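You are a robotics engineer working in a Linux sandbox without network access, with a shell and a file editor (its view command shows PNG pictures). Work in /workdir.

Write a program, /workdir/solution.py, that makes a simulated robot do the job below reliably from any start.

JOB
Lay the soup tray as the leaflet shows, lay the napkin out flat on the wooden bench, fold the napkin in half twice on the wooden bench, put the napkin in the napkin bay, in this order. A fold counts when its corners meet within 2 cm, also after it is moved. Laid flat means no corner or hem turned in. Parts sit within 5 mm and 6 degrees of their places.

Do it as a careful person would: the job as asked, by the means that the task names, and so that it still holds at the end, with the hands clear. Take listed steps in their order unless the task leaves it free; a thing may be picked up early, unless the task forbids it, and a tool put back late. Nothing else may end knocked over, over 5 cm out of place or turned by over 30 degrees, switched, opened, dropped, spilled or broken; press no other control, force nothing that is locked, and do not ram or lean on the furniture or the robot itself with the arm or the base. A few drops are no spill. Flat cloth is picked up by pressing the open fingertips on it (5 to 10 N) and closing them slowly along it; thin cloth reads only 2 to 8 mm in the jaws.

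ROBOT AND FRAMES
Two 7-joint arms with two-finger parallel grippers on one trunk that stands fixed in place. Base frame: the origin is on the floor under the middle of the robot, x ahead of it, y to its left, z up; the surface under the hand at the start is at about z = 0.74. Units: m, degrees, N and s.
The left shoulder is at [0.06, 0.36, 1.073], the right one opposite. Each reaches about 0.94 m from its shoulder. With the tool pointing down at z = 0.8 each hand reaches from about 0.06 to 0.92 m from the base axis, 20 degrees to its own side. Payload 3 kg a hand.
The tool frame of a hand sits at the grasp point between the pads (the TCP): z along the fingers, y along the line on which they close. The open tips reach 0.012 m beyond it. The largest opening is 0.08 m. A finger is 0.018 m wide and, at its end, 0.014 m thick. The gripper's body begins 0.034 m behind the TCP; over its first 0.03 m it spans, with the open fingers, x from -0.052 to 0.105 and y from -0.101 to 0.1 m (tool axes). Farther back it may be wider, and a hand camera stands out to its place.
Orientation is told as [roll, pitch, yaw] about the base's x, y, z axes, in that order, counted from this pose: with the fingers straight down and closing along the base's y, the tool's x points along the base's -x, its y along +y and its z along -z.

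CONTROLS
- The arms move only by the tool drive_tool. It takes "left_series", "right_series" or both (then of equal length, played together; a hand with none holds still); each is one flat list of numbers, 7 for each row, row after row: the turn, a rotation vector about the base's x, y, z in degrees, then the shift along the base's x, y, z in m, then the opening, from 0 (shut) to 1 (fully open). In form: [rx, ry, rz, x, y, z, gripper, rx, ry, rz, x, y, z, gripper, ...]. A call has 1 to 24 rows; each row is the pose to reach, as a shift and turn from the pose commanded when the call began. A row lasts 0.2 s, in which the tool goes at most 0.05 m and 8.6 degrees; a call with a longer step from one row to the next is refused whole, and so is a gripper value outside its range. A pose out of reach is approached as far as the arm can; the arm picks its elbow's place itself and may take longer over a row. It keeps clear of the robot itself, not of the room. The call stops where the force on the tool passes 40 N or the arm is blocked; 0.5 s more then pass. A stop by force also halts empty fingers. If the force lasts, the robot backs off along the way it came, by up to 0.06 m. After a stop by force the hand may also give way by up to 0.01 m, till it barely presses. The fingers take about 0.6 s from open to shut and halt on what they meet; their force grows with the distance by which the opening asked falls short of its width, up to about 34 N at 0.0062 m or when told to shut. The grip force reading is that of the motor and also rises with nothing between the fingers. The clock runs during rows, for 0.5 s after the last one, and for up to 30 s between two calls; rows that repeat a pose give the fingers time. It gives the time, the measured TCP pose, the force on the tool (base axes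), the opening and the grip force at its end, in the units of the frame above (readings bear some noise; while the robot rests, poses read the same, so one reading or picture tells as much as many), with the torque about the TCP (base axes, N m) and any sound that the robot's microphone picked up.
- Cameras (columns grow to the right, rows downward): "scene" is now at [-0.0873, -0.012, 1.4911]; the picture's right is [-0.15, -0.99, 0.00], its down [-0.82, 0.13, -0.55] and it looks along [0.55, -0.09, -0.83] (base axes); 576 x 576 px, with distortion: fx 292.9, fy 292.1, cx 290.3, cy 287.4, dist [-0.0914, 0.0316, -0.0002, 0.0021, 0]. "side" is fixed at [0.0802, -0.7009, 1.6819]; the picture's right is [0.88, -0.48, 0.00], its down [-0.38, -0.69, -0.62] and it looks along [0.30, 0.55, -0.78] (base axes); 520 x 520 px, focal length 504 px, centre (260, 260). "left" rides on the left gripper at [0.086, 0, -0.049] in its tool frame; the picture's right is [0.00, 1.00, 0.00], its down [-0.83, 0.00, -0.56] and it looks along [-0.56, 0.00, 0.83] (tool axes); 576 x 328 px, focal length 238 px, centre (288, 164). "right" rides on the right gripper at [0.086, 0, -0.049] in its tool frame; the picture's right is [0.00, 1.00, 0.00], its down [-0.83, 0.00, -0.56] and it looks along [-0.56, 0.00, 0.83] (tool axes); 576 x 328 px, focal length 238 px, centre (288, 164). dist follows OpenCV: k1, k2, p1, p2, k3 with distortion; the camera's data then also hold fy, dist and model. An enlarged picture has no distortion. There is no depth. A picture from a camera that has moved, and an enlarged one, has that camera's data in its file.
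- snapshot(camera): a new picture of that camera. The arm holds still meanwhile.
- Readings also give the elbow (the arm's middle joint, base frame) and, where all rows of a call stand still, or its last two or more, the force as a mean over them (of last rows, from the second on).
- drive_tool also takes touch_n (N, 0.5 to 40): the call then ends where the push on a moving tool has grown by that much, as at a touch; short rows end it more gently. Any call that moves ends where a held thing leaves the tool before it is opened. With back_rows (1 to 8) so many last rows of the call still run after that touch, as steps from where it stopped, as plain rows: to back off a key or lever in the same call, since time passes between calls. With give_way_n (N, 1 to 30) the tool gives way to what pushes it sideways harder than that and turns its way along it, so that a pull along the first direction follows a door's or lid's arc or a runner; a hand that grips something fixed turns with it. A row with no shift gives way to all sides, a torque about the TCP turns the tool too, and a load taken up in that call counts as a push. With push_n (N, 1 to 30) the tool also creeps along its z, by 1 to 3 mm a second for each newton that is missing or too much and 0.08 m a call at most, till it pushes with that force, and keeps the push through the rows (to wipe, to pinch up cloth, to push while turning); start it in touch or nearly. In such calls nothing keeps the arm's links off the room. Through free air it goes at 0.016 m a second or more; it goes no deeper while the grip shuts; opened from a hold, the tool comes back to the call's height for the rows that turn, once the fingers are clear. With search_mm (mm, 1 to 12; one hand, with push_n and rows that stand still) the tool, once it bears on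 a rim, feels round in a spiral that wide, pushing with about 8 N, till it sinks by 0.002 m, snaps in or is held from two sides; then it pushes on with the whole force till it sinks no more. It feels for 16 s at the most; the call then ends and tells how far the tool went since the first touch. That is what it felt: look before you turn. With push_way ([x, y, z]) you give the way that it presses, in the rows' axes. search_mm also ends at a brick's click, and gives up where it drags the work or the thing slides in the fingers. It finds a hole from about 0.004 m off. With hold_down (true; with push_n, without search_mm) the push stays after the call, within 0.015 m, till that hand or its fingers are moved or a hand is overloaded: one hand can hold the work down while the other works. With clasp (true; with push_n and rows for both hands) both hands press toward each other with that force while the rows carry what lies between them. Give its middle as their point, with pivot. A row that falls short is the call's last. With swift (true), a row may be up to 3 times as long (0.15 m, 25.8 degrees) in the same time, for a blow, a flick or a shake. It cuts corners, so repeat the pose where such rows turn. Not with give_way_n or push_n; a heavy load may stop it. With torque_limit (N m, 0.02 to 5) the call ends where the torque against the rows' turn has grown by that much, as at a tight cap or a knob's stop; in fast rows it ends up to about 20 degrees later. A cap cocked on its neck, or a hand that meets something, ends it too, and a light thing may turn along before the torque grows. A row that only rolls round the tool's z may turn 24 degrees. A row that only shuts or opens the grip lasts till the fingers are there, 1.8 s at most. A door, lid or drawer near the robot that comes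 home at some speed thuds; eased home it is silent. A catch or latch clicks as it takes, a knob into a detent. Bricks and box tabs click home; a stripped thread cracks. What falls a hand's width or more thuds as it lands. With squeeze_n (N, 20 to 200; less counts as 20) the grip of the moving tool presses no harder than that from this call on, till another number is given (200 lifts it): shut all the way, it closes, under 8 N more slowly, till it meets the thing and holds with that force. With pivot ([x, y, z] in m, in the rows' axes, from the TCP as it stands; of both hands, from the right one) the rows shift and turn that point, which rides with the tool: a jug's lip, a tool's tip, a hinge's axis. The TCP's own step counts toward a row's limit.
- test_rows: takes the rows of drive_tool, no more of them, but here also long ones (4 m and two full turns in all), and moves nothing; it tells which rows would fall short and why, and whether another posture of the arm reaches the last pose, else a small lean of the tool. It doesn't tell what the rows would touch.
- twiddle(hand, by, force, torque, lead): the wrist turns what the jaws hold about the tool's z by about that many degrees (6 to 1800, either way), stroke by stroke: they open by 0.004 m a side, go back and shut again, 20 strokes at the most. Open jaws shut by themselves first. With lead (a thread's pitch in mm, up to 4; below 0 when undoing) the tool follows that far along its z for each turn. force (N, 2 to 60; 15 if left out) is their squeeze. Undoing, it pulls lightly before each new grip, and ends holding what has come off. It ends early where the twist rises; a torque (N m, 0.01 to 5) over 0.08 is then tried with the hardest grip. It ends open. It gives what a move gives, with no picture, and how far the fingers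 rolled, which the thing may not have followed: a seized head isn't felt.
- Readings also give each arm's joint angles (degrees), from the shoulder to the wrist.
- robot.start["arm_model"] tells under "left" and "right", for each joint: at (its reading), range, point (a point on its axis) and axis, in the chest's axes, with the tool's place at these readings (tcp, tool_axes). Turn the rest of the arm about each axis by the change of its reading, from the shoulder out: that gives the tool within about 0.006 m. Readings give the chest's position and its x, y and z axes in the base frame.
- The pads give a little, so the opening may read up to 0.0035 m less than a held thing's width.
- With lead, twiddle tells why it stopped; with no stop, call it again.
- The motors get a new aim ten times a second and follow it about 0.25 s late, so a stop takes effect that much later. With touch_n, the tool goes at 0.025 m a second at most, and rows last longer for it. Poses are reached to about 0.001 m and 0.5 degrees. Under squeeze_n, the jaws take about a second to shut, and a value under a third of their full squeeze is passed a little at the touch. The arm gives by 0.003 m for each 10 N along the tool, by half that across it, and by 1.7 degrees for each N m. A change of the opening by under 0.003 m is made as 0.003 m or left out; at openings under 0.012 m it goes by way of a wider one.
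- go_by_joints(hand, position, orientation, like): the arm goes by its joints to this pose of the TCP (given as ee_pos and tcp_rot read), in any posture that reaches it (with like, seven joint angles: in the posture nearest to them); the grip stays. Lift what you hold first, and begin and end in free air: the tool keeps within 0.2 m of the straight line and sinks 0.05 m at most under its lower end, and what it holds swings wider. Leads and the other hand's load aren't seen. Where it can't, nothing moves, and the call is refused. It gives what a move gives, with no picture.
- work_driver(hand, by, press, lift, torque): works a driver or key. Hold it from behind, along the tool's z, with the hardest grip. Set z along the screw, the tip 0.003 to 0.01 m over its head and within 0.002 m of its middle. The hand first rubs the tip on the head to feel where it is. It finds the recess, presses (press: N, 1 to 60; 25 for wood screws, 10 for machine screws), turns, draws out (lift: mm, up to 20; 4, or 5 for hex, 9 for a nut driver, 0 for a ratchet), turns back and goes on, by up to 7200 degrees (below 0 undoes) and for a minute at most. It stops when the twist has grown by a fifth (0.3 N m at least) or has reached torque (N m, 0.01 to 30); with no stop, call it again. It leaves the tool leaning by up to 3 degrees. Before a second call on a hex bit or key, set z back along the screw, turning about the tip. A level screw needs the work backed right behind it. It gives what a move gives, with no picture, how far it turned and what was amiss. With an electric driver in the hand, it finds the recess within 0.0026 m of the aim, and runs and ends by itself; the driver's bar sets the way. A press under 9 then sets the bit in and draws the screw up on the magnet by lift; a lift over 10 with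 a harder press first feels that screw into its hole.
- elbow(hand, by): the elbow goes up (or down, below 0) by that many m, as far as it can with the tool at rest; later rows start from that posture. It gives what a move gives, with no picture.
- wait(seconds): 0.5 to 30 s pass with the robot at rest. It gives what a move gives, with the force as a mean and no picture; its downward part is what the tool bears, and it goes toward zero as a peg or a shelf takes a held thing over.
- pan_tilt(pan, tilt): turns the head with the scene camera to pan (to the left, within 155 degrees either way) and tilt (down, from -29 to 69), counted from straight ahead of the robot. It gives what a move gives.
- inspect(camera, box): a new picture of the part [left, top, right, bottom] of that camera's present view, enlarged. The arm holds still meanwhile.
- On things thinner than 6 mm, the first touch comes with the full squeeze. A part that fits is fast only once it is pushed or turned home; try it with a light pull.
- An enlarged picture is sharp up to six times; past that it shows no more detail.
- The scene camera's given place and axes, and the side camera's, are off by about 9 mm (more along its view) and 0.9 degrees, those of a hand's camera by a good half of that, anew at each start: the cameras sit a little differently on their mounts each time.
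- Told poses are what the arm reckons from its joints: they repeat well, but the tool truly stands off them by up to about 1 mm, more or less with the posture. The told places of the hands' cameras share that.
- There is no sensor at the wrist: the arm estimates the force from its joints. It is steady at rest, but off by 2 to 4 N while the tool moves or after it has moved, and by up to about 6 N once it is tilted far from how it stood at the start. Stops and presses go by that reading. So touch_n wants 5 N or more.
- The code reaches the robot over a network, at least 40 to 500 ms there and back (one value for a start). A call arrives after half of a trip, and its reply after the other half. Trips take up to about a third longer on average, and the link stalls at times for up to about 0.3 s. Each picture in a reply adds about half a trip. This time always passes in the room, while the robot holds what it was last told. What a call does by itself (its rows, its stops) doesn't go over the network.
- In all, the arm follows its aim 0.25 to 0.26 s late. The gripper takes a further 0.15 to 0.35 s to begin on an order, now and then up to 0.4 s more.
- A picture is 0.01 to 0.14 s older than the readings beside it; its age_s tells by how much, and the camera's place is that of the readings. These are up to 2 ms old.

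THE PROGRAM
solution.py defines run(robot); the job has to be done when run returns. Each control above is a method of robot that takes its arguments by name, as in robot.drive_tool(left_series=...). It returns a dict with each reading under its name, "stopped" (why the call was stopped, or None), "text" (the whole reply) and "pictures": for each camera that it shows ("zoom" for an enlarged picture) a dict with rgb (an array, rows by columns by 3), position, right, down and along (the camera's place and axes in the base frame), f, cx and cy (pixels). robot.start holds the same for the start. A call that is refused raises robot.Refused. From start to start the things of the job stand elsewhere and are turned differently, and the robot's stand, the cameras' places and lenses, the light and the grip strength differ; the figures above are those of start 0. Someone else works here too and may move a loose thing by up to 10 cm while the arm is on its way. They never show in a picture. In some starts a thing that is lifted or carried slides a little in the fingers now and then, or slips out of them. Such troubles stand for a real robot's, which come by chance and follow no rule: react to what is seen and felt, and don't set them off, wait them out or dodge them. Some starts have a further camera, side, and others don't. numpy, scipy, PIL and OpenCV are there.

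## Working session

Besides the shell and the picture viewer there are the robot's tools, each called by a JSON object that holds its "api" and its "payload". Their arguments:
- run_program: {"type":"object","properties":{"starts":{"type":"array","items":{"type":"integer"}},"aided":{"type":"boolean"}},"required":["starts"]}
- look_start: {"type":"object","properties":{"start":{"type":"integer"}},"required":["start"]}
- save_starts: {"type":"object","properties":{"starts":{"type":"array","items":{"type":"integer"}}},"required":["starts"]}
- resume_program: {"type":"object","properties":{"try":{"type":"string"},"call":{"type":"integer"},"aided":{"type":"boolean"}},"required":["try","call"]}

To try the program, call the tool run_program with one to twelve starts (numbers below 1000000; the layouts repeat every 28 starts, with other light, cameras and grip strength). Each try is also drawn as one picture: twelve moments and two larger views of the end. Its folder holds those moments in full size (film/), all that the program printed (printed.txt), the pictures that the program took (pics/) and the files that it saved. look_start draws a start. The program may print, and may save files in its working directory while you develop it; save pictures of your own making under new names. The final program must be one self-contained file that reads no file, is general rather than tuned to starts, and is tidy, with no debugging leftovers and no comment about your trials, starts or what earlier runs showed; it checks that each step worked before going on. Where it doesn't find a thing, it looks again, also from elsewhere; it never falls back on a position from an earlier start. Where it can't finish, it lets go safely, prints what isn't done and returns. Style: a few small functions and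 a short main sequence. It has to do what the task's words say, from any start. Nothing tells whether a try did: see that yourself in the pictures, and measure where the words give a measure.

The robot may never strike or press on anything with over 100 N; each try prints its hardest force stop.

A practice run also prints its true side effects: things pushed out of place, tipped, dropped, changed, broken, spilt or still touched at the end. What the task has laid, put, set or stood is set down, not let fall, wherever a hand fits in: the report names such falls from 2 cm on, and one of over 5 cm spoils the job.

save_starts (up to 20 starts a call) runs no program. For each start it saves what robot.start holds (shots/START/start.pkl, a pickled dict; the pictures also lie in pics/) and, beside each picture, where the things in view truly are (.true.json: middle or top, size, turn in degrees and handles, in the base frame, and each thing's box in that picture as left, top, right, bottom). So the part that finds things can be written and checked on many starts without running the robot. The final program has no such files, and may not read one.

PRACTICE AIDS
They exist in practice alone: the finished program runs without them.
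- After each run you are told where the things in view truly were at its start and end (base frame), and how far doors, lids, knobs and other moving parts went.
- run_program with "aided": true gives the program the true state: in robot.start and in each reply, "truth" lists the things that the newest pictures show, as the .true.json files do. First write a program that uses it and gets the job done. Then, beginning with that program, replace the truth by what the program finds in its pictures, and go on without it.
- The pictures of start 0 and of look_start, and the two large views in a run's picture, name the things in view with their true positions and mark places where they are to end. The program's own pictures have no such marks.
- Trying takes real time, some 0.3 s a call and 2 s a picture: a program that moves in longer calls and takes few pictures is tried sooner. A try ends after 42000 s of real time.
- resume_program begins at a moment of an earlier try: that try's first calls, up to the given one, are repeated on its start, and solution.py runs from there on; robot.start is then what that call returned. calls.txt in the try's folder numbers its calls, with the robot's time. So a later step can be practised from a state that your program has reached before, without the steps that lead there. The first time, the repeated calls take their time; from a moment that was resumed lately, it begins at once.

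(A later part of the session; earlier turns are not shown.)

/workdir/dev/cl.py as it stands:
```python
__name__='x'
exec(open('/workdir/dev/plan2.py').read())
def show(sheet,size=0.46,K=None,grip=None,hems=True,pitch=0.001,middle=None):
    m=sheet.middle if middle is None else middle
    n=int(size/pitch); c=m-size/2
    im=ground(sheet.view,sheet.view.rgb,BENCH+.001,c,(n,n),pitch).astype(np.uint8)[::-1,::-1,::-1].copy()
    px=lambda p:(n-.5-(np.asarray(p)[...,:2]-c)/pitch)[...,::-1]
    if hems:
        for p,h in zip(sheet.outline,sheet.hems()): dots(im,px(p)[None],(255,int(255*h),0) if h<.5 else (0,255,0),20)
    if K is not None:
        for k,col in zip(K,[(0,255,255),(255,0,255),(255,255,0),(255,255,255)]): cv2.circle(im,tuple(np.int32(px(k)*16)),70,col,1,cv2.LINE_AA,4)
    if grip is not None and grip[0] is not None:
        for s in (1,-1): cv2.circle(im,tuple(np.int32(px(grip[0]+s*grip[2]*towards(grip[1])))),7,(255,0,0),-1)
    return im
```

{"api": "run_program", "payload": {"starts": [0,1,3,5,6,11,12,13,15,21,23,25], "aided": true}}

```text
start 0: the program ran to its end; ended at 332 s after 157 calls; force stops 0; side effects: none; picture: runs/047_start0/film.png
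truly, at the start (base frame, m): soup tray middle [0.437, -0.112, 0.751], turned 179.0 degrees; straw bowl stand middle [0.308, -0.379, 0.762], turned -90.0 degrees; clay soup bowl middle [0.313, -0.507, 0.781], turned -90.0 degrees; soup bowl lid middle [0.423, -0.463, 0.771], turned -90.0 degrees; sauce dish middle [0.555, -0.424, 0.767], turned -90.0 degrees; sauce dish middle [0.556, -0.514, 0.767], turned -90.0 degrees; sauce dish middle [0.459, -0.584, 0.762], turned 88.0 degrees; cork coaster middle [0.414, -0.359, 0.757], turned -90.0 degrees; red clay tumbler middle [0.498, -0.358, 0.786], turned -90.0 degrees; salt shaker middle [0.662, -0.369, 0.769], turned -43.0 degrees; napkin middle [0.795, 0.342, 0.754], its own corners [[0.754, 0.314, 0.741], [0.715, 0.382, 0.741], [0.784, 0.447, 0.75], [0.878, 0.253, 0.741]], 35% lying open; wooden bench top [0.63, -0.1, 0.74], turned -90.0 degrees; napkin bay top [0.499, -0.066, 0.746], turned 179.0 degrees; tray leaflet middle [0.782, -0.052, 0.873], turned -92.0 degrees; table ware board middle [0.42, -0.445, 0.745], turned -90.0 degrees
truly, at the end (base frame, m): soup tray middle [0.437, -0.112, 0.751], turned 179.0 degrees; straw bowl stand middle [0.308, -0.379, 0.762], turned -90.0 degrees; clay soup bowl middle [0.313, -0.507, 0.781], turned -90.0 degrees; soup bowl lid middle [0.423, -0.463, 0.771], turned -90.0 degrees; sauce dish middle [0.555, -0.424, 0.767], turned -90.0 degrees; sauce dish middle [0.556, -0.514, 0.767], turned -90.0 degrees; sauce dish middle [0.459, -0.584, 0.762], turned 88.0 degrees; cork coaster middle [0.414, -0.359, 0.757], turned -90.0 degrees; red clay tumbler middle [0.498, -0.358, 0.786], turned -90.0 degrees; salt shaker middle [0.662, -0.369, 0.769], turned -43.0 degrees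; napkin middle [0.48, -0.063, 0.751], its own corners [[0.404, -0.015, 0.758], [0.433, 0.029, 0.749], [0.407, 0.023, 0.747], [0.417, 0.012, 0.748]], 27% lying open; wooden bench top [0.63, -0.1, 0.74], turned -90.0 degrees; napkin bay top [0.499, -0.066, 0.746], turned 179.0 degrees; tray leaflet middle [0.782, -0.052, 0.873], turned -92.0 degrees; table ware board middle [0.42, -0.445, 0.745], turned -90.0 degrees

start 1: the program ran to its end; ended at 725 s after 315 calls; force stops 0; side effects: napkin is still touched; picture: runs/047_start1/film.png
truly, at the start (base frame, m): soup tray middle [0.436, -0.153, 0.751], turned -178.0 degrees; straw bowl stand middle [0.281, -0.448, 0.762], turned -131.0 degrees; clay soup bowl middle [0.294, -0.688, 0.777], turned -140.0 degrees; soup bowl lid middle [0.443, -0.563, 0.771], turned -90.0 degrees; sauce dish middle [0.644, -0.555, 0.757], turned 13.0 degrees; sauce dish middle [0.577, -0.662, 0.767], turned 66.0 degrees; sauce dish middle [0.498, -0.635, 0.767], turned -90.0 degrees; cork coaster middle [0.43, -0.409, 0.754], turned 9.0 degrees; red clay tumbler middle [0.518, -0.459, 0.786], turned -90.0 degrees; salt shaker middle [0.656, -0.468, 0.769], turned -126.0 degrees; napkin middle [0.785, 0.268, 0.756], its own corners [[0.752, 0.24, 0.741], [0.739, 0.266, 0.772], [0.724, 0.328, 0.741], [0.876, 0.213, 0.741]], 28% lying open; wooden bench top [0.63, -0.2, 0.74], turned -90.0 degrees; napkin bay top [0.497, -0.105, 0.746], turned -178.0 degrees; tray leaflet middle [0.78, -0.171, 0.873], turned -90.0 degrees; table ware board middle [0.44, -0.545, 0.745], turned -90.0 degrees
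truly, at the end (base frame, m): soup tray middle [0.436, -0.153, 0.751], turned -178.0 degrees; straw bowl stand middle [0.281, -0.448, 0.762], turned -131.0 degrees; clay soup bowl middle [0.294, -0.688, 0.777], turned -140.0 degrees; soup bowl lid middle [0.443, -0.563, 0.771], turned -90.0 degrees; sauce dish middle [0.644, -0.555, 0.757], turned 13.0 degrees; sauce dish middle [0.577, -0.662, 0.767], turned 66.0 degrees; sauce dish middle [0.498, -0.635, 0.767], turned -90.0 degrees; cork coaster middle [0.43, -0.409, 0.754], turned 9.0 degrees; red clay tumbler middle [0.518, -0.459, 0.786], turned -90.0 degrees; salt shaker middle [0.656, -0.468, 0.769], turned -126.0 degrees; napkin middle [0.416, 0.293, 0.761], its own corners [[0.539, 0.225, 0.745], [0.468, 0.426, 0.809], [0.537, 0.29, 0.741], [0.29, 0.177, 0.773]], 40% lying open; wooden bench top [0.63, -0.2, 0.74], turned -90.0 degrees; napkin bay top [0.497, -0.105, 0.746], turned -178.0 degrees; tray leaflet middle [0.78, -0.171, 0.873], turned -90.0 degrees

start 3: the program ran to its end; ended at 706 s after 332 calls; force stops 1, the hardest at 48 N; side effects: none; picture: runs/047_start3/film.png
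truly, at the start (base frame, m): soup tray middle [0.492, -0.069, 0.751], turned -87.0 degrees; straw bowl stand middle [0.356, -0.434, 0.762], turned 20.0 degrees; clay soup bowl middle [0.339, -0.6, 0.781], turned -91.0 degrees; soup bowl lid middle [0.493, -0.513, 0.771], turned -90.0 degrees; sauce dish middle [0.715, -0.531, 0.757], turned -73.0 degrees; sauce dish middle [0.625, -0.565, 0.767], turned -90.0 degrees; sauce dish middle [0.548, -0.585, 0.767], turned -90.0 degrees; cork coaster middle [0.484, -0.409, 0.757], turned -90.0 degrees; red clay tumbler middle [0.7, -0.407, 0.776], turned 179.0 degrees; salt shaker middle [0.556, -0.427, 0.779], turned 12.0 degrees; napkin middle [0.81, 0.344, 0.754], its own corners [[0.778, 0.307, 0.741], [0.721, 0.362, 0.741], [0.821, 0.453, 0.741], [0.91, 0.265, 0.741]], 38% lying open; wooden bench top [0.68, -0.15, 0.74], turned -90.0 degrees; napkin bay top [0.442, -0.009, 0.746], turned -87.0 degrees; table ware board middle [0.49, -0.495, 0.745], turned -90.0 degrees; tray leaflet middle [0.817, -0.114, 0.873], turned -82.0 degrees
truly, at the end (base frame, m): soup tray middle [0.492, -0.069, 0.751], turned -87.0 degrees; straw bowl stand middle [0.356, -0.434, 0.762], turned 20.0 degrees; clay soup bowl middle [0.339, -0.6, 0.781], turned -91.0 degrees; soup bowl lid middle [0.493, -0.513, 0.771], turned -90.0 degrees; sauce dish middle [0.715, -0.531, 0.757], turned -73.0 degrees; sauce dish middle [0.625, -0.565, 0.767], turned -90.0 degrees; sauce dish middle [0.548, -0.585, 0.767], turned -90.0 degrees; cork coaster middle [0.484, -0.409, 0.757], turned -90.0 degrees; red clay tumbler middle [0.7, -0.407, 0.776], turned 179.0 degrees; salt shaker middle [0.556, -0.427, 0.779], turned 12.0 degrees; napkin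 middle [0.43, 0.307, 0.751], its own corners [[0.389, 0.483, 0.764], [0.466, 0.269, 0.753], [0.357, 0.28, 0.758], [0.583, 0.276, 0.741]], 40% lying open; wooden bench top [0.68, -0.15, 0.74], turned -90.0 degrees; napkin bay top [0.442, -0.009, 0.746], turned -87.0 degrees; table ware board middle [0.49, -0.495, 0.745], turned -90.0 degrees

start 5: the program ran to its end; ended at 745 s after 289 calls; force stops 0; side effects: none; picture: runs/047_start5/film.png
truly, at the start (base frame, m): soup tray middle [0.422, -0.096, 0.751], turned -95.0 degrees; straw bowl stand middle [0.294, -0.4, 0.762], turned 126.0 degrees; clay soup bowl middle [0.288, -0.564, 0.781], turned -72.0 degrees; soup bowl lid middle [0.443, -0.463, 0.771], turned -90.0 degrees; sauce dish middle [0.658, -0.497, 0.757], turned -161.0 degrees; sauce dish middle [0.572, -0.581, 0.762], turned 173.0 degrees; sauce dish middle [0.392, -0.589, 0.763], turned 172.0 degrees; cork coaster middle [0.459, -0.348, 0.757], turned 71.0 degrees; red clay tumbler middle [0.584, -0.498, 0.786], turned -1.0 degrees; salt shaker middle [0.671, -0.373, 0.769], turned 136.0 degrees; napkin middle [0.798, 0.344, 0.754], its own corners [[0.763, 0.317, 0.741], [0.714, 0.378, 0.742], [0.771, 0.426, 0.744], [0.888, 0.259, 0.741]], 34% lying open; wooden bench top [0.63, -0.1, 0.74], turned -90.0 degrees; napkin bay top [0.381, -0.03, 0.746], turned -95.0 degrees; tray leaflet middle [0.706, -0.007, 0.873], turned -91.0 degrees; table ware board middle [0.44, -0.445, 0.745], turned -90.0 degrees
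truly, at the end (base frame, m): soup tray middle [0.422, -0.096, 0.751], turned -95.0 degrees; straw bowl stand middle [0.294, -0.4, 0.762], turned 126.0 degrees; clay soup bowl middle [0.288, -0.564, 0.781], turned -72.0 degrees; soup bowl lid middle [0.443, -0.463, 0.771], turned -90.0 degrees; sauce dish middle [0.658, -0.497, 0.757], turned -161.0 degrees; sauce dish middle [0.572, -0.581, 0.762], turned 173.0 degrees; sauce dish middle [0.392, -0.589, 0.763], turned 172.0 degrees; cork coaster middle [0.459, -0.348, 0.757], turned 71.0 degrees; red clay tumbler middle [0.584, -0.498, 0.786], turned -1.0 degrees; salt shaker middle [0.671, -0.373, 0.769], turned 136.0 degrees; napkin middle [0.424, 0.384, 0.743], its own corners [[0.541, 0.209, 0.749], [0.27, 0.265, 0.745], [0.309, 0.553, 0.741], [0.559, 0.486, 0.752]], 91% lying open; wooden bench top [0.63, -0.1, 0.74], turned -90.0 degrees; napkin bay top [0.381, -0.03, 0.746], turned -95.0 degrees; table ware board middle [0.44, -0.445, 0.745], turned -90.0 degrees; tray leaflet middle [0.706, -0.007, 0.873], turned -91.0 degrees

start 6: the program ran to its end; ended at 735 s after 350 calls; force stops 1, the hardest at 50 N; side effects: none; picture: runs/047_start6/film.png
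truly, at the start (base frame, m): soup tray middle [0.454, -0.077, 0.751], turned -97.0 degrees; straw bowl stand middle [0.269, -0.413, 0.762], turned -96.0 degrees; clay soup bowl middle [0.304, -0.546, 0.781], turned -171.0 degrees; soup bowl lid middle [0.432, -0.456, 0.771], turned -88.0 degrees; sauce dish middle [0.563, -0.413, 0.767], turned -88.0 degrees; sauce dish middle [0.541, -0.547, 0.767], turned -50.0 degrees; sauce dish middle [0.429, -0.552, 0.767], turned -81.0 degrees; cork coaster middle [0.42, -0.352, 0.757], turned -88.0 degrees; red clay tumbler middle [0.504, -0.349, 0.786], turned -88.0 degrees; salt shaker middle [0.664, -0.412, 0.769], turned 148.0 degrees; napkin middle [0.834, 0.411, 0.758], its own corners [[0.805, 0.379, 0.741], [0.777, 0.456, 0.78], [0.783, 0.482, 0.741], [0.909, 0.354, 0.741]], 26% lying open; wooden bench top [0.63, -0.1, 0.74], turned -90.0 degrees; napkin bay top [0.414, -0.01, 0.746], turned -97.0 degrees; tray leaflet middle [0.785, -0.052, 0.873], turned -101.0 degrees; table ware board middle [0.429, -0.438, 0.745], turned -88.0 degrees
truly, at the end (base frame, m): soup tray middle [0.454, -0.077, 0.751], turned -97.0 degrees; straw bowl stand middle [0.269, -0.413, 0.762], turned -96.0 degrees; clay soup bowl middle [0.304, -0.546, 0.781], turned -171.0 degrees; soup bowl lid middle [0.432, -0.456, 0.771], turned -88.0 degrees; sauce dish middle [0.563, -0.413, 0.767], turned -88.0 degrees; sauce dish middle [0.541, -0.547, 0.767], turned -50.0 degrees; sauce dish middle [0.429, -0.552, 0.767], turned -81.0 degrees; cork coaster middle [0.42, -0.352, 0.757], turned -88.0 degrees; red clay tumbler middle [0.504, -0.349, 0.786], turned -88.0 degrees; salt shaker middle [0.664, -0.412, 0.769], turned 148.0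 degrees; napkin middle [0.398, 0.388, 0.746], its own corners [[0.351, 0.539, 0.741], [0.478, 0.356, 0.763], [0.263, 0.265, 0.756], [0.53, 0.364, 0.741]], 44% lying open; wooden bench top [0.63, -0.1, 0.74], turned -90.0 degrees; napkin bay top [0.414, -0.01, 0.746], turned -97.0 degrees; table ware board middle [0.429, -0.438, 0.745], turned -88.0 degrees

start 11: the program ran to its end; ended at 624 s after 303 calls; force stops 1, the hardest at 51 N; side effects: none; picture: runs/047_start11/film.png
truly, at the start (base frame, m): soup tray middle [0.439, 0.071, 0.751], turned -75.0 degrees; straw bowl stand middle [0.305, -0.295, 0.762], turned -86.0 degrees; clay soup bowl middle [0.296, -0.448, 0.781], turned -156.0 degrees; soup bowl lid middle [0.425, -0.371, 0.771], turned -86.0 degrees; sauce dish middle [0.566, -0.275, 0.767], turned 21.0 degrees; sauce dish middle [0.56, -0.415, 0.767], turned -86.0 degrees; sauce dish middle [0.553, -0.487, 0.757], turned 91.0 degrees; cork coaster middle [0.409, -0.268, 0.757], turned -86.0 degrees; red clay tumbler middle [0.489, -0.255, 0.786], turned 1.0 degrees; salt shaker middle [0.648, -0.347, 0.769], turned -42.0 degrees; napkin middle [0.774, 0.465, 0.754], its own corners [[0.736, 0.44, 0.741], [0.692, 0.497, 0.753], [0.79, 0.607, 0.741], [0.866, 0.376, 0.741]], 37% lying open; wooden bench top [0.63, 0.0, 0.74], turned -90.0 degrees; napkin bay top [0.377, 0.119, 0.746], turned -75.0 degrees; tray leaflet middle [0.778, 0.003, 0.873], turned -88.0 degrees; table ware board middle [0.421, -0.354, 0.745], turned -86.0 degrees
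truly, at the end (base frame, m): soup tray middle [0.439, 0.071, 0.751], turned -75.0 degrees; straw bowl stand middle [0.305, -0.295, 0.762], turned -86.0 degrees; clay soup bowl middle [0.296, -0.448, 0.781], turned -156.0 degrees; soup bowl lid middle [0.425, -0.371, 0.771], turned -86.0 degrees; sauce dish middle [0.566, -0.275, 0.767], turned 21.0 degrees; sauce dish middle [0.56, -0.415, 0.767], turned -86.0 degrees; sauce dish middle [0.553, -0.487, 0.757], turned 91.0 degrees; cork coaster middle [0.409, -0.268, 0.757], turned -86.0 degrees; red clay tumbler middle [0.489, -0.255, 0.786], turned 1.0 degrees; salt shaker middle [0.648, -0.347, 0.769], turned -42.0 degrees; napkin middle [0.455, 0.491, 0.748], its own corners [[0.501, 0.548, 0.75], [0.339, 0.569, 0.741], [0.296, 0.379, 0.746], [0.552, 0.378, 0.768]], 61% lying open; wooden bench top [0.63, 0.0, 0.74], turned -90.0 degrees; napkin bay top [0.377, 0.119, 0.746], turned -75.0 degrees; table ware board middle [0.421, -0.354, 0.745], turned -86.0 degrees

start 12: the program ran to its end; ended at 724 s after 341 calls; force stops 1, the hardest at 52 N; side effects: none; picture: runs/047_start12/film.png
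truly, at the start (base frame, m): soup tray middle [0.433, -0.073, 0.751], turned 5.0 degrees; straw bowl stand middle [0.305, -0.374, 0.762], turned 52.0 degrees; clay soup bowl middle [0.305, -0.55, 0.781], turned 17.0 degrees; soup bowl lid middle [0.443, -0.463, 0.771], turned -90.0 degrees; sauce dish middle [0.602, -0.441, 0.767], turned 36.0 degrees; sauce dish middle [0.547, -0.539, 0.767], turned 5.0 degrees; sauce dish middle [0.464, -0.589, 0.757], turned 120.0 degrees; cork coaster middle [0.425, -0.344, 0.757], turned 43.0 degrees; red clay tumbler middle [0.518, -0.359, 0.786], turned -90.0 degrees; salt shaker middle [0.646, -0.365, 0.756], turned 85.0 degrees; napkin middle [0.852, 0.368, 0.756], its own corners [[0.838, 0.331, 0.741], [0.773, 0.366, 0.748], [0.772, 0.421, 0.743], [0.939, 0.353, 0.741]], 27% lying open; wooden bench top [0.63, -0.1, 0.74], turned -90.0 degrees; napkin bay top [0.375, -0.125, 0.746], turned 5.0 degrees; tray leaflet middle [0.768, -0.049, 0.873], turned -81.0 degrees; table ware board middle [0.44, -0.445, 0.745], turned -90.0 degrees
truly, at the end (base frame, m): soup tray middle [0.433, -0.073, 0.751], turned 5.0 degrees; straw bowl stand middle [0.305, -0.374, 0.762], turned 52.0 degrees; clay soup bowl middle [0.305, -0.55, 0.781], turned 17.0 degrees; soup bowl lid middle [0.443, -0.463, 0.771], turned -90.0 degrees; sauce dish middle [0.602, -0.441, 0.767], turned 36.0 degrees; sauce dish middle [0.547, -0.539, 0.767], turned 5.0 degrees; sauce dish middle [0.464, -0.589, 0.757], turned 120.0 degrees; cork coaster middle [0.425, -0.344, 0.757], turned 43.0 degrees; red clay tumbler middle [0.518, -0.359, 0.786], turned -90.0 degrees; salt shaker middle [0.646, -0.365, 0.756], turned 85.0 degrees; napkin middle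 [0.513, 0.373, 0.744], its own corners [[0.48, 0.557, 0.741], [0.65, 0.434, 0.761], [0.577, 0.183, 0.752], [0.321, 0.315, 0.741]], 79% lying open; wooden bench top [0.63, -0.1, 0.74], turned -90.0 degrees; napkin bay top [0.375, -0.125, 0.746], turned 5.0 degrees; table ware board middle [0.44, -0.445, 0.745], turned -90.0 degrees

start 13: the program ran to its end; ended at 717 s after 324 calls; force stops 0; side effects: none; picture: runs/047_start13/film.png
truly, at the start (base frame, m): soup tray middle [0.462, -0.02, 0.751], turned 87.0 degrees; straw bowl stand middle [0.328, -0.379, 0.762], turned -90.0 degrees; clay soup bowl middle [0.284, -0.579, 0.778], turned 178.0 degrees; soup bowl lid middle [0.443, -0.463, 0.771], turned -90.0 degrees; sauce dish middle [0.681, -0.464, 0.757], turned 21.0 degrees; sauce dish middle [0.541, -0.559, 0.767], turned 68.0 degrees; sauce dish middle [0.413, -0.584, 0.762], turned -105.0 degrees; cork coaster middle [0.434, -0.359, 0.757], turned -90.0 degrees; red clay tumbler middle [0.518, -0.359, 0.786], turned -90.0 degrees; salt shaker middle [0.65, -0.393, 0.757], turned 80.0 degrees; napkin middle [0.815, 0.351, 0.755], its own corners [[0.795, 0.305, 0.741], [0.729, 0.351, 0.741], [0.773, 0.383, 0.772], [0.936, 0.32, 0.742]], 33% lying open; wooden bench top [0.63, -0.1, 0.74], turned -90.0 degrees; napkin bay top [0.505, -0.085, 0.746], turned 87.0 degrees; tray leaflet middle [0.773, -0.177, 0.873], turned -94.0 degrees; table ware board middle [0.44, -0.445, 0.745], turned -90.0 degrees
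truly, at the end (base frame, m): soup tray middle [0.462, -0.02, 0.751], turned 87.0 degrees; straw bowl stand middle [0.328, -0.379, 0.762], turned -90.0 degrees; clay soup bowl middle [0.284, -0.579, 0.778], turned 178.0 degrees; soup bowl lid middle [0.443, -0.463, 0.771], turned -90.0 degrees; sauce dish middle [0.681, -0.464, 0.757], turned 21.0 degrees; sauce dish middle [0.541, -0.559, 0.767], turned 68.0 degrees; sauce dish middle [0.413, -0.584, 0.762], turned -105.0 degrees; cork coaster middle [0.434, -0.359, 0.757], turned -90.0 degrees; red clay tumbler middle [0.518, -0.359, 0.786], turned -90.0 degrees; salt shaker middle [0.65, -0.393, 0.757], turned 80.0 degrees; napkin middle [0.506, 0.358, 0.744], its own corners [[0.38, 0.518, 0.741], [0.356, 0.228, 0.754], [0.609, 0.304, 0.741], [0.658, 0.474, 0.741]], 83% lying open; wooden bench top [0.63, -0.1, 0.74], turned -90.0 degrees; napkin bay top [0.505, -0.085, 0.746], turned 87.0 degrees; table ware board middle [0.44, -0.445, 0.745], turned -90.0 degrees; tray leaflet middle [0.773, -0.177, 0.873], turned -94.0 degrees

start 15: the program ran to its end; ended at 337 s after 169 calls; force stops 0; side effects: none; picture: runs/047_start15/film.png
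truly, at the start (base frame, m): soup tray middle [0.434, -0.018, 0.751], turned 180.0 degrees; straw bowl stand middle [0.313, -0.355, 0.762], turned 7.0 degrees; clay soup bowl middle [0.335, -0.506, 0.781], turned -90.0 degrees; soup bowl lid middle [0.446, -0.463, 0.771], turned -90.0 degrees; sauce dish middle [0.584, -0.436, 0.767], turned 104.0 degrees; sauce dish middle [0.578, -0.515, 0.767], turned -90.0 degrees; sauce dish middle [0.473, -0.583, 0.762], turned -125.0 degrees; cork coaster middle [0.454, -0.337, 0.757], turned 110.0 degrees; red clay tumbler middle [0.675, -0.489, 0.776], turned 44.0 degrees; salt shaker middle [0.582, -0.275, 0.756], turned 3.0 degrees; napkin middle [0.821, 0.38, 0.758], its own corners [[0.789, 0.348, 0.74], [0.735, 0.403, 0.741], [0.85, 0.467, 0.741], [0.892, 0.295, 0.741]], 27% lying open; wooden bench top [0.63, -0.1, 0.74], turned -90.0 degrees; napkin bay top [0.496, 0.028, 0.746], turned 180.0 degrees; tray leaflet middle [0.777, -0.057, 0.873], turned -81.0 degrees; table ware board middle [0.444, -0.445, 0.745], turned -90.0 degrees
truly, at the end (base frame, m): soup tray middle [0.434, -0.018, 0.751], turned 180.0 degrees; straw bowl stand middle [0.313, -0.355, 0.762], turned 7.0 degrees; clay soup bowl middle [0.335, -0.506, 0.781], turned -90.0 degrees; soup bowl lid middle [0.446, -0.463, 0.771], turned -90.0 degrees; sauce dish middle [0.584, -0.436, 0.767], turned 104.0 degrees; sauce dish middle [0.578, -0.515, 0.767], turned -90.0 degrees; sauce dish middle [0.473, -0.583, 0.762], turned -125.0 degrees; cork coaster middle [0.454, -0.337, 0.757], turned 110.0 degrees; red clay tumbler middle [0.675, -0.489, 0.776], turned 44.0 degrees; salt shaker middle [0.582, -0.275, 0.756], turned 3.0 degrees; napkin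 middle [0.483, 0.021, 0.752], its own corners [[0.395, 0.06, 0.769], [0.414, 0.084, 0.758], [0.43, 0.104, 0.747], [0.411, 0.095, 0.747]], 27% lying open; wooden bench top [0.63, -0.1, 0.74], turned -90.0 degrees; napkin bay top [0.496, 0.028, 0.746], turned 180.0 degrees; tray leaflet middle [0.777, -0.057, 0.873], turned -81.0 degrees; table ware board middle [0.444, -0.445, 0.745], turned -90.0 degrees

start 21: the program ran to its end; ended at 703 s after 340 calls; force stops 0; side effects: none; picture: runs/047_start21/film.png
truly, at the start (base frame, m): soup tray middle [0.446, -0.054, 0.751], turned 100.0 degrees; straw bowl stand middle [0.318, -0.383, 0.762], turned -88.0 degrees; clay soup bowl middle [0.327, -0.511, 0.781], turned -88.0 degrees; soup bowl lid middle [0.436, -0.462, 0.771], turned -88.0 degrees; sauce dish middle [0.654, -0.365, 0.757], turned -71.0 degrees; sauce dish middle [0.57, -0.509, 0.767], turned -88.0 degrees; sauce dish middle [0.458, -0.588, 0.757], turned 119.0 degrees; cork coaster middle [0.423, -0.359, 0.757], turned -88.0 degrees; red clay tumbler middle [0.507, -0.356, 0.786], turned -88.0 degrees; salt shaker middle [0.572, -0.349, 0.779], turned -88.0 degrees; napkin middle [0.81, 0.37, 0.757], its own corners [[0.773, 0.35, 0.741], [0.748, 0.422, 0.741], [0.787, 0.449, 0.743], [0.862, 0.271, 0.741]], 29% lying open; wooden bench top [0.63, -0.1, 0.74], turned -90.0 degrees; napkin bay top [0.503, -0.107, 0.746], turned 100.0 degrees; tray leaflet middle [0.783, -0.066, 0.873], turned -100.0 degrees; table ware board middle [0.433, -0.444, 0.745], turned -88.0 degrees
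truly, at the end (base frame, m): soup tray middle [0.446, -0.054, 0.751], turned 100.0 degrees; straw bowl stand middle [0.318, -0.383, 0.762], turned -88.0 degrees; clay soup bowl middle [0.327, -0.511, 0.781], turned -88.0 degrees; soup bowl lid middle [0.436, -0.462, 0.771], turned -88.0 degrees; sauce dish middle [0.654, -0.365, 0.757], turned -71.0 degrees; sauce dish middle [0.57, -0.509, 0.767], turned -88.0 degrees; sauce dish middle [0.458, -0.588, 0.757], turned 119.0 degrees; cork coaster middle [0.423, -0.359, 0.757], turned -88.0 degrees; red clay tumbler middle [0.507, -0.356, 0.786], turned -88.0 degrees; salt shaker middle [0.572, -0.349, 0.779], turned -88.0 degrees; napkin middle [0.554, 0.361, 0.743], its own corners [[0.374, 0.286, 0.746], [0.504, 0.508, 0.741], [0.749, 0.44, 0.741], [0.622, 0.184, 0.757]], 89% lying open; wooden bench top [0.63, -0.1, 0.74], turned -90.0 degrees; napkin bay top [0.503, -0.107, 0.746], turned 100.0 degrees; table ware board middle [0.433, -0.444, 0.745], turned -88.0 degrees

start 23: the program ran to its end; ended at 716 s after 322 calls; force stops 0; side effects: none; picture: runs/047_start23/film.png
truly, at the start (base frame, m): soup tray middle [0.482, -0.157, 0.751], turned 105.0 degrees; straw bowl stand middle [0.378, -0.429, 0.762], turned -90.0 degrees; clay soup bowl middle [0.337, -0.583, 0.781], turned 19.0 degrees; soup bowl lid middle [0.493, -0.513, 0.771], turned -90.0 degrees; sauce dish middle [0.703, -0.463, 0.757], turned 74.0 degrees; sauce dish middle [0.61, -0.639, 0.757], turned 112.0 degrees; sauce dish middle [0.515, -0.63, 0.762], turned -37.0 degrees; cork coaster middle [0.484, -0.409, 0.757], turned -90.0 degrees; red clay tumbler middle [0.698, -0.551, 0.776], turned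 100.0 degrees; salt shaker middle [0.633, -0.405, 0.779], turned -90.0 degrees; napkin middle [0.831, 0.359, 0.756], its own corners [[0.792, 0.322, 0.741], [0.745, 0.39, 0.748], [0.867, 0.434, 0.746], [0.898, 0.257, 0.741]], 36% lying open; wooden bench top [0.68, -0.15, 0.74], turned -90.0 degrees; napkin bay top [0.543, -0.205, 0.746], turned 105.0 degrees; tray leaflet middle [0.835, -0.19, 0.873], turned -102.0 degrees; table ware board middle [0.49, -0.495, 0.745], turned -90.0 degrees
truly, at the end (base frame, m): soup tray middle [0.482, -0.157, 0.751], turned 105.0 degrees; straw bowl stand middle [0.378, -0.429, 0.762], turned -90.0 degrees; clay soup bowl middle [0.337, -0.583, 0.781], turned 19.0 degrees; soup bowl lid middle [0.493, -0.513, 0.771], turned -90.0 degrees; sauce dish middle [0.703, -0.463, 0.757], turned 74.0 degrees; sauce dish middle [0.61, -0.639, 0.757], turned 112.0 degrees; sauce dish middle [0.515, -0.63, 0.762], turned -37.0 degrees; cork coaster middle [0.484, -0.409, 0.757], turned -90.0 degrees; red clay tumbler middle [0.698, -0.551, 0.776], turned 100.0 degrees; salt shaker middle [0.633, -0.405, 0.779], turned -90.0 degrees; napkin middle [0.538, -0.21, 0.754], its own corners [[0.566, -0.119, 0.747], [0.572, -0.114, 0.747], [0.607, -0.124, 0.75], [0.601, -0.149, 0.747]], 26% lying open; wooden bench top [0.68, -0.15, 0.74], turned -90.0 degrees; napkin bay top [0.543, -0.205, 0.746], turned 105.0 degrees; tray leaflet middle [0.835, -0.19, 0.873], turned -102.0 degrees; table ware board middle [0.49, -0.495, 0.745], turned -90.0 degrees

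start 25: the program ran to its end; ended at 282 s after 149 calls; force stops 0; side effects: none; picture: runs/047_start25/film.png
truly, at the start (base frame, m): soup tray middle [0.504, -0.088, 0.751], turned 95.0 degrees; straw bowl stand middle [0.378, -0.387, 0.762], turned -87.0 degrees; clay soup bowl middle [0.353, -0.53, 0.781], turned 116.0 degrees; soup bowl lid middle [0.492, -0.51, 0.771], turned -92.0 degrees; sauce dish middle [0.637, -0.489, 0.767], turned 69.0 degrees; sauce dish middle [0.622, -0.566, 0.767], turned -92.0 degrees; sauce dish middle [0.545, -0.583, 0.767], turned -92.0 degrees; cork coaster middle [0.486, -0.406, 0.757], turned -92.0 degrees; red clay tumbler middle [0.593, -0.38, 0.786], turned -164.0 degrees; salt shaker middle [0.716, -0.45, 0.769], turned -102.0 degrees; napkin middle [0.826, 0.347, 0.756], its own corners [[0.795, 0.313, 0.741], [0.743, 0.365, 0.751], [0.843, 0.463, 0.741], [0.904, 0.255, 0.741]], 35% lying open; wooden bench top [0.68, -0.15, 0.74], turned -90.0 degrees; napkin bay top [0.556, -0.146, 0.746], turned 95.0 degrees; table ware board middle [0.49, -0.492, 0.745], turned -92.0 degrees; tray leaflet middle [0.835, -0.103, 0.873], turned -82.0 degrees
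truly, at the end (base frame, m): soup tray middle [0.504, -0.088, 0.751], turned 95.0 degrees; straw bowl stand middle [0.378, -0.387, 0.762], turned -87.0 degrees; clay soup bowl middle [0.353, -0.53, 0.781], turned 116.0 degrees; soup bowl lid middle [0.492, -0.51, 0.771], turned -92.0 degrees; sauce dish middle [0.637, -0.489, 0.767], turned 69.0 degrees; sauce dish middle [0.622, -0.566, 0.767], turned -92.0 degrees; sauce dish middle [0.545, -0.583, 0.767], turned -92.0 degrees; cork coaster middle [0.486, -0.406, 0.757], turned -92.0 degrees; red clay tumbler middle [0.593, -0.38, 0.786], turned -164.0 degrees; salt shaker middle [0.716, -0.45, 0.769], turned -102.0 degrees; napkin middle [0.56, -0.142, 0.753], its own corners [[0.521, -0.104, 0.748], [0.471, -0.125, 0.747], [0.493, -0.067, 0.749], [0.493, -0.071, 0.747]], 27% lying open; wooden bench top [0.68, -0.15, 0.74], turned -90.0 degrees; napkin bay top [0.556, -0.146, 0.746], turned 95.0 degrees; table ware board middle [0.49, -0.492, 0.745], turned -92.0 degrees; tray leaflet middle [0.835, -0.103, 0.873], turned -82.0 degrees
```

```bash
cd /workdir; for s in 0 15 23 25; do echo == $s; grep knob runs/047_start$s/log.txt; awk '/^flat/{last=NR} {a[NR]=$0} END{for(i=last-1;i<=NR;i++) print a[i]}' runs/047_start$s/log.txt | grep -vE "^  go|^  view|^repose|^bay" | sed -E 's/NAP open//; s/, /,/g' | cut -c1-200; done
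```

```text
== 0
knob {'inset': 10, 'ends': 0.035, 'inset1': 0.024, 'grab': 0.046, 'push': 12}
 sheet v14 share 0.977 whole 1 [0.4409 0.3616]  0.96 top 0.757 d [289,292,304,301,422,416] K [[517,168,752],[251,282,746],[351,556,741],[634,445,741]]
flat? 0.9767 [0.299 0.2978 0.2974 0.2895] [0.0045 0.0029 0.0031 0.0015] 0.7936
iron [0.517 0.168 0.752] 0
  pressed (0 0.0301)  0.96 top 0.757 d [292,292,304,302,425,416] K [[519,166,740],[251,282,746],[351,556,741],[634,445,741]]
  ironed (0 0.0301)  0.96 top 0.757 d [291,292,304,301,423,416] K [[518,167,748],[251,282,746],[351,556,741],[634,445,741]]
 sheet v15 share 0.977 whole 1 [0.441 0.3616]  0.96 top 0.757 d [291,292,304,301,423,416] K [[518,167,748],[251,282,746],[351,556,741],[634,445,741]]
fold 1 ([0.4406 0.362] 68.77 0.1251) 0
  pinched (0.0019 0.002)  0.85 top 0.761 d [243,304,271,304,402,394] K [[485,171,747],[264,271,741],[370,556,741],[617,445,741]]
  hang (0.0019 0.002)  0.09 top 0.919 d [25,301,11,303,314,290] K [[304,298,788],[318,295,768],[609,370,765],[599,365,766]]
  laid (0.0019 0.002)  0.48 top 0.765 d [40,305,17,307,324,288] K [[312,233,741],[321,272,741],[618,341,741],[602,334,741]]
  released (0.0298 0.03)  0.52 top 0.761 d [39,304,17,306,323,287] K [[313,234,741],[322,272,741],[618,341,741],[602,334,741]]
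 sheet v16 share 0.517 whole 1 [0.4812 0.2256]  0.52 top 0.761 d [39,304,17,306,323,287] K [[313,234,741],[322,272,741],[618,341,741],[602,334,741]]
fold 2 ([0.4818 0.2262] 106 0.068) 0
  pinched (0.0028 0.0024)  0.41 top 0.777 d [36,239,13,245,258,225] K [[346,250,741],[358,284,741],[593,325,741],[580,323,741]]
  hang (0.0028 0.0024)  0.08 top 0.918 d [60,69,15,34,43,69] K [[396,241,752],[358,272,786],[420,277,755],[421,263,759]]
  laid (0.0028 0.0025)  0.24 top 0.781 d [56,22,9,27,34,29] K [[409,253,741],[424,307,743],[417,286,741],[420,278,743]]
  released (0.0304 0.0305)  0.28 top 0.767 d [57,23,9,28,34,30] K [[407,252,741],[422,307,742],[416,285,741],[419,277,743]]
 sheet v17 share 0.292 whole 1 [0.5022 0.2384]  0.28 top 0.767 d [57,23,9,28,34,30] K [[407,252,741],[422,307,742],[416,285,741],[419,277,743]]
fold 3 ([0.5354 0.2467] 105.5 0.068) 0
  touched (0.058 0.0586)  0.28 top 0.770 d [57,23,9,28,34,30] K [[407,252,741],[422,307,743],[416,285,741],[419,277,743]]
  scooped (0.0036 0.0028)  0.24 top 0.773 d [57,23,10,25,34,32] K [[402,261,741],[425,313,742],[413,293,741],[414,283,743]]
  hang (0.0034 0.0028)  0.08 top 0.911 d [59,37,17,31,42,39] K [[385,-18,751],[370,25,789],[391,23,758],[395,8,765]]
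  laid (0.0035 0.0028)  0.24 top 0.783 d [54,28,15,31,39,25] K [[404,-14,759],[434,30,748],[407,23,747],[417,12,748]]
  released (0.0395 0.0397)  0.27 top 0.775 d [53,27,15,32,40,23] K [[404,-15,758],[433,29,749],[407,23,747],[417,12,748]]
 sheet v18 share 0.291 whole 1 [0.4771 -0.0588]  0.27 top 0.775 d [53,27,15,32,40,23] K [[404,-15,758],[433,29,749],[407,23,747],[417,12,748]]
== 15
knob {'inset': 10, 'ends': 0.035, 'inset1': 0.024, 'grab': 0.046, 'push': 12}
 sheet v15 share 0.971 whole 1 [0.4717 0.3659]  0.95 top 0.753 d [300,301,298,287,423,415] K [[568,175,749],[284,272,741],[384,556,741],[661,446,742]]
flat? 0.9712 [0.2916 0.2947 0.3038 0.2912] [0.0009 0.0079 0.0066 0.0048] 0.9162
fold 1 ([0.4712 0.3658] 70.07 0.1248) 0
  pinched (0.002 0.0019)  0.81 top 0.755 d [254,299,236,301,391,384] K [[541,173,744],[308,275,741],[430,548,741],[647,455,742]]
  hang (0.002 0.0018)  0.12 top 0.926 d [18,296,44,294,310,280] K [[273,423,764],[286,422,777],[579,454,801],[566,415,784]]
  laid (0.002 0.0018)  0.45 top 0.762 d [16,304,18,300,313,291] K [[267,379,745],[277,367,743],[579,402,741],[567,389,741]]
  released (0.03 0.0297)  0.47 top 0.765 d [16,300,19,297,309,287] K [[269,379,744],[280,367,743],[577,406,741],[566,390,741]]
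 sheet v16 share 0.480 whole 1 [0.4295 0.3254]  0.47 top 0.765 d [16,300,19,297,309,287] K [[269,379,744],[280,367,743],[577,406,741],[566,390,741]]
fold 2 ([0.4339 0.3223] 96.71 0.068) 0
  pinched (0.0028 0.0027)  0.40 top 0.773 d [22,236,4,255,259,233] K [[289,371,743],[311,374,745],[545,408,741],[542,405,741]]
  hang (0.0027 0.0027)  0.09 top 0.916 d [40,31,2,32,32,29] K [[345,365,743],[332,379,778],[359,385,764],[358,384,765]]
  laid (0.0027 0.0028)  0.23 top 0.780 d [22,26,15,32,46,12] K [[360,370,742],[375,385,747],[397,398,741],[383,392,742]]
  released (0.0295 0.0304)  0.27 top 0.761 d [22,27,16,31,46,13] K [[360,370,741],[375,384,749],[397,398,741],[383,391,742]]
 sheet v17 share 0.278 whole 1 [0.4519 0.3206]  0.27 top 0.761 d [22,27,16,31,46,13] K [[360,370,741],[375,384,749],[397,398,741],[383,391,742]]
fold 3 ([0.4898 0.3346] 93.53 0.068) 0.06161
  touched (0.058 0.0583)  0.27 top 0.759 d [21,28,16,31,46,13] K [[360,370,741],[375,383,749],[397,398,741],[383,391,742]]
  scooped (0.0089 0.0028)  0.23 top 0.771 d [24,27,17,33,49,12] K [[359,368,741],[376,383,749],[398,397,741],[383,390,742]]
  hang (0.0034 0.0028)  0.07 top 0.905 d [37,29,16,48,59,28] K [[369,52,747],[374,77,774],[390,101,772],[392,92,759]]
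  laid (0.0034 0.0028)  0.23 top 0.781 d [35,26,21,44,61,16] K [[393,60,768],[416,84,758],[429,104,747],[411,94,747]]
  released (0.0397 0.0398)  0.27 top 0.773 d [33,28,21,44,60,16] K [[395,60,769],[414,84,758],[430,104,747],[411,95,747]]
 sheet v18 share 0.285 whole 0 [0.4733 0.0188]  0.27 top 0.773 d [33,28,21,44,60,16] K [[395,60,769],[414,84,758],[430,104,747],[411,95,747]]
 sheet v19 share 0.281 whole 1 [0.4752 0.019]  0.27 top 0.773 d [33,28,21,44,60,16] K [[395,60,769],[414,84,758],[430,104,747],[411,95,747]]
== 23
knob {'inset': 10, 'ends': 0.035, 'inset1': 0.024, 'grab': 0.056, 'push': 12}
 sheet v22 share 0.976 whole 1 [0.519 0.3057]  0.96 top 0.753 d [288,297,300,293,423,410] K [[704,399,752],[618,124,742],[331,200,744],[424,485,751]]
flat? 0.9759 [0.2883 0.296 0.3059 0.2943] [0.0039 0.002 0.0044 0.0047] 0.9724
fold 1 ([0.5179 0.3018] 72.82 0.1246) 0
  pinched (0.0016 0.002)  0.89 top 0.756 d [301,263,302,274,411,396] K [[699,408,741],[601,123,744],[348,194,743],[436,483,751]]
  hang (0.0016 0.002)  0.09 top 0.915 d [299,14,298,17,307,292] K [[629,341,768],[335,284,768],[326,294,765],[618,354,772]]
  laid (0.0016 0.002)  0.49 top 0.762 d [302,10,302,24,312,292] K [[640,311,741],[342,263,741],[332,264,741],[628,319,760]]
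  released (0.03 0.03)  0.50 top 0.762 d [302,9,303,21,311,294] K [[642,312,741],[344,261,741],[335,261,741],[631,324,755]]
 sheet v23 share 0.500 whole 1 [0.4984 0.2228]  0.50 top 0.762 d [302,9,303,21,311,294] K [[642,312,741],[344,261,741],[335,261,741],[631,324,755]]
fold 2 ([0.5002 0.2199] 103.8 0.068) 0
  pinched (0.0027 0.0023)  0.41 top 0.774 d [255,5,241,26,254,242] K [[616,304,741],[365,258,741],[365,263,741],[599,321,750]]
  hang (0.0027 0.0023)  0.08 top 0.914 d [11,26,23,27,25,36] K [[423,258,748],[415,251,747],[408,269,764],[430,277,766]]
  laid (0.0027 0.0023)  0.23 top 0.776 d [28,30,25,16,26,40] K [[453,276,743],[431,259,741],[430,288,747],[454,292,741]]
  released (0.0296 0.03)  0.26 top 0.768 d [28,30,26,16,27,41] K [[453,277,743],[431,259,741],[429,289,745],[454,293,741]]
 sheet v24 share 0.266 whole 1 [0.5147 0.2308]  0.26 top 0.768 d [28,30,26,16,27,41] K [[453,277,743],[431,259,741],[429,289,745],[454,293,741]]
fold 3 ([0.5395 0.2425] 96.49 0.068) 0
  touched (0.0679 0.0683)  0.26 top 0.767 d [29,30,25,16,26,41] K [[453,277,744],[431,259,741],[430,289,746],[454,293,741]]
  scooped (0.0031 0.0043)  0.20 top 0.779 d [32,35,18,17,25,43] K [[454,277,741],[425,263,741],[437,296,741],[455,294,741]]
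  hang (0.0031 0.0043)  0.07 top 0.904 d [3,35,23,43,32,45] K [[554,-102,761],[551,-102,761],[585,-99,767],[589,-117,780]]
  laid (0.0031 0.0043)  0.21 top 0.792 d [6,36,25,46,39,47] K [[566,-119,747],[570,-114,747],[605,-124,748],[601,-149,747]]
  released (0.0406 0.0402)  0.26 top 0.777 d [8,37,26,46,41,45] K [[566,-119,747],[572,-114,747],[607,-124,750],[601,-149,747]]
 sheet v25 share 0.226 whole 0 [0.5594 -0.2045]  0.26 top 0.777 d [8,37,26,46,41,45] K [[566,-119,747],[572,-114,747],[607,-124,750],[601,-149,747]]
 sheet v26 share 0.181 whole 0 [0.5699 -0.2029]  0.26 top 0.777 d [8,37,26,46,41,45] K [[566,-119,747],[572,-114,747],[607,-124,750],[601,-149,747]]
 sheet v27 share 0.150 whole 0 [0.5779 -0.2026]  0.26 top 0.777 d [8,37,26,46,41,45] K [[566,-119,747],[572,-114,747],[607,-124,750],[601,-149,747]]
== 25
knob {'inset': 4, 'ends': 0.015, 'inset1': 0.014, 'grab': 0.056, 'push': 12}
 sheet v14 share 0.968 whole 1 [0.4999 0.3273]  0.95 top 0.750 d [290,293,294,296,420,409] K [[628,161,741],[341,203,742],[372,494,742],[663,455,747]]
flat? 0.9683 [0.3022 0.2988 0.2892 0.2909] [0.0066 0.0031 0.0085 0.0032] 0.8492
fold 1 ([0.4968 0.3277] 84.01 0.1338) 0
  pinched (0.0021 0.002)  0.88 top 0.757 d [263,302,267,301,407,395] K [[612,158,741],[352,195,741],[383,495,741],[647,457,747]]
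  hang (0.0021 0.002)  0.11 top 0.917 d [26,297,13,296,305,287] K [[320,349,790],[329,337,769],[621,390,768],[613,380,765]]
  laid (0.0022 0.002)  0.49 top 0.765 d [27,300,12,302,314,289] K [[326,275,746],[333,301,741],[626,366,741],[615,362,741]]
  released (0.0302 0.0301)  0.51 top 0.769 d [28,299,12,302,314,288] K [[326,275,747],[334,301,741],[626,366,741],[615,362,741]]
 sheet v15 share 0.499 whole 1 [0.4911 0.2632]  0.51 top 0.769 d [28,299,12,302,314,288] K [[326,275,747],[334,301,741],[626,366,741],[615,362,741]]
fold 2 ([0.4905 0.2575] 105.4 0.068) 0
  pinched (0.0029 0.0043)  0.42 top 0.770 d [59,229,11,260,270,218] K [[341,264,746],[371,314,741],[597,350,741],[586,352,741]]
  hang (0.0029 0.0027)  0.08 top 0.915 d [68,61,10,32,28,52] K [[399,274,741],[375,316,789],[418,286,757],[413,291,764]]
  laid (0.0029 0.0028)  0.26 top 0.778 d [69,44,4,30,33,44] K [[412,267,745],[435,332,742],[437,288,741],[434,288,743]]
  released (0.0298 0.0295)  0.31 top 0.776 d [69,44,3,31,33,44] K [[413,267,745],[437,332,741],[438,288,741],[436,288,743]]
 sheet v16 share 0.310 whole 1 [0.5121 0.256]  0.31 top 0.776 d [69,44,3,31,33,44] K [[413,267,745],[437,332,741],[438,288,741],[436,288,743]]
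fold 3 ([0.5418 0.2695] 102.1 0.068) 0.02596
  touched (0.0676 0.0676)  0.30 top 0.775 d [69,44,3,31,33,45] K [[413,267,745],[436,332,741],[438,288,741],[436,287,743]]
  scooped (0.0037 0.0036)  0.25 top 0.784 d [73,45,3,33,34,45] K [[409,263,745],[434,331,742],[434,286,741],[432,286,743]]
  hang (0.0036 0.0034)  0.06 top 0.992 d [75,44,11,40,40,37] K [[501,-43,815],[449,-50,868],[474,-28,840],[474,-38,844]]
  laid (0.0041 0.0041)  0.21 top 0.795 d [54,60,6,40,44,55] K [[521,-103,747],[471,-123,747],[494,-68,750],[495,-73,747]]
  released (0.04 0.0401)  0.27 top 0.773 d [54,62,4,43,46,58] K [[521,-104,748],[471,-125,747],[493,-67,749],[493,-71,747]]
UNFINISHED the right arm cannot get to [ 0.38 -0.18  1.03]
```

```bash
cd /workdir && python dev/sheets.py 150 $(for s in 1 3 5 6 11 12 13 21; do echo 047_start$s; done)
```

```text
(no output)
```

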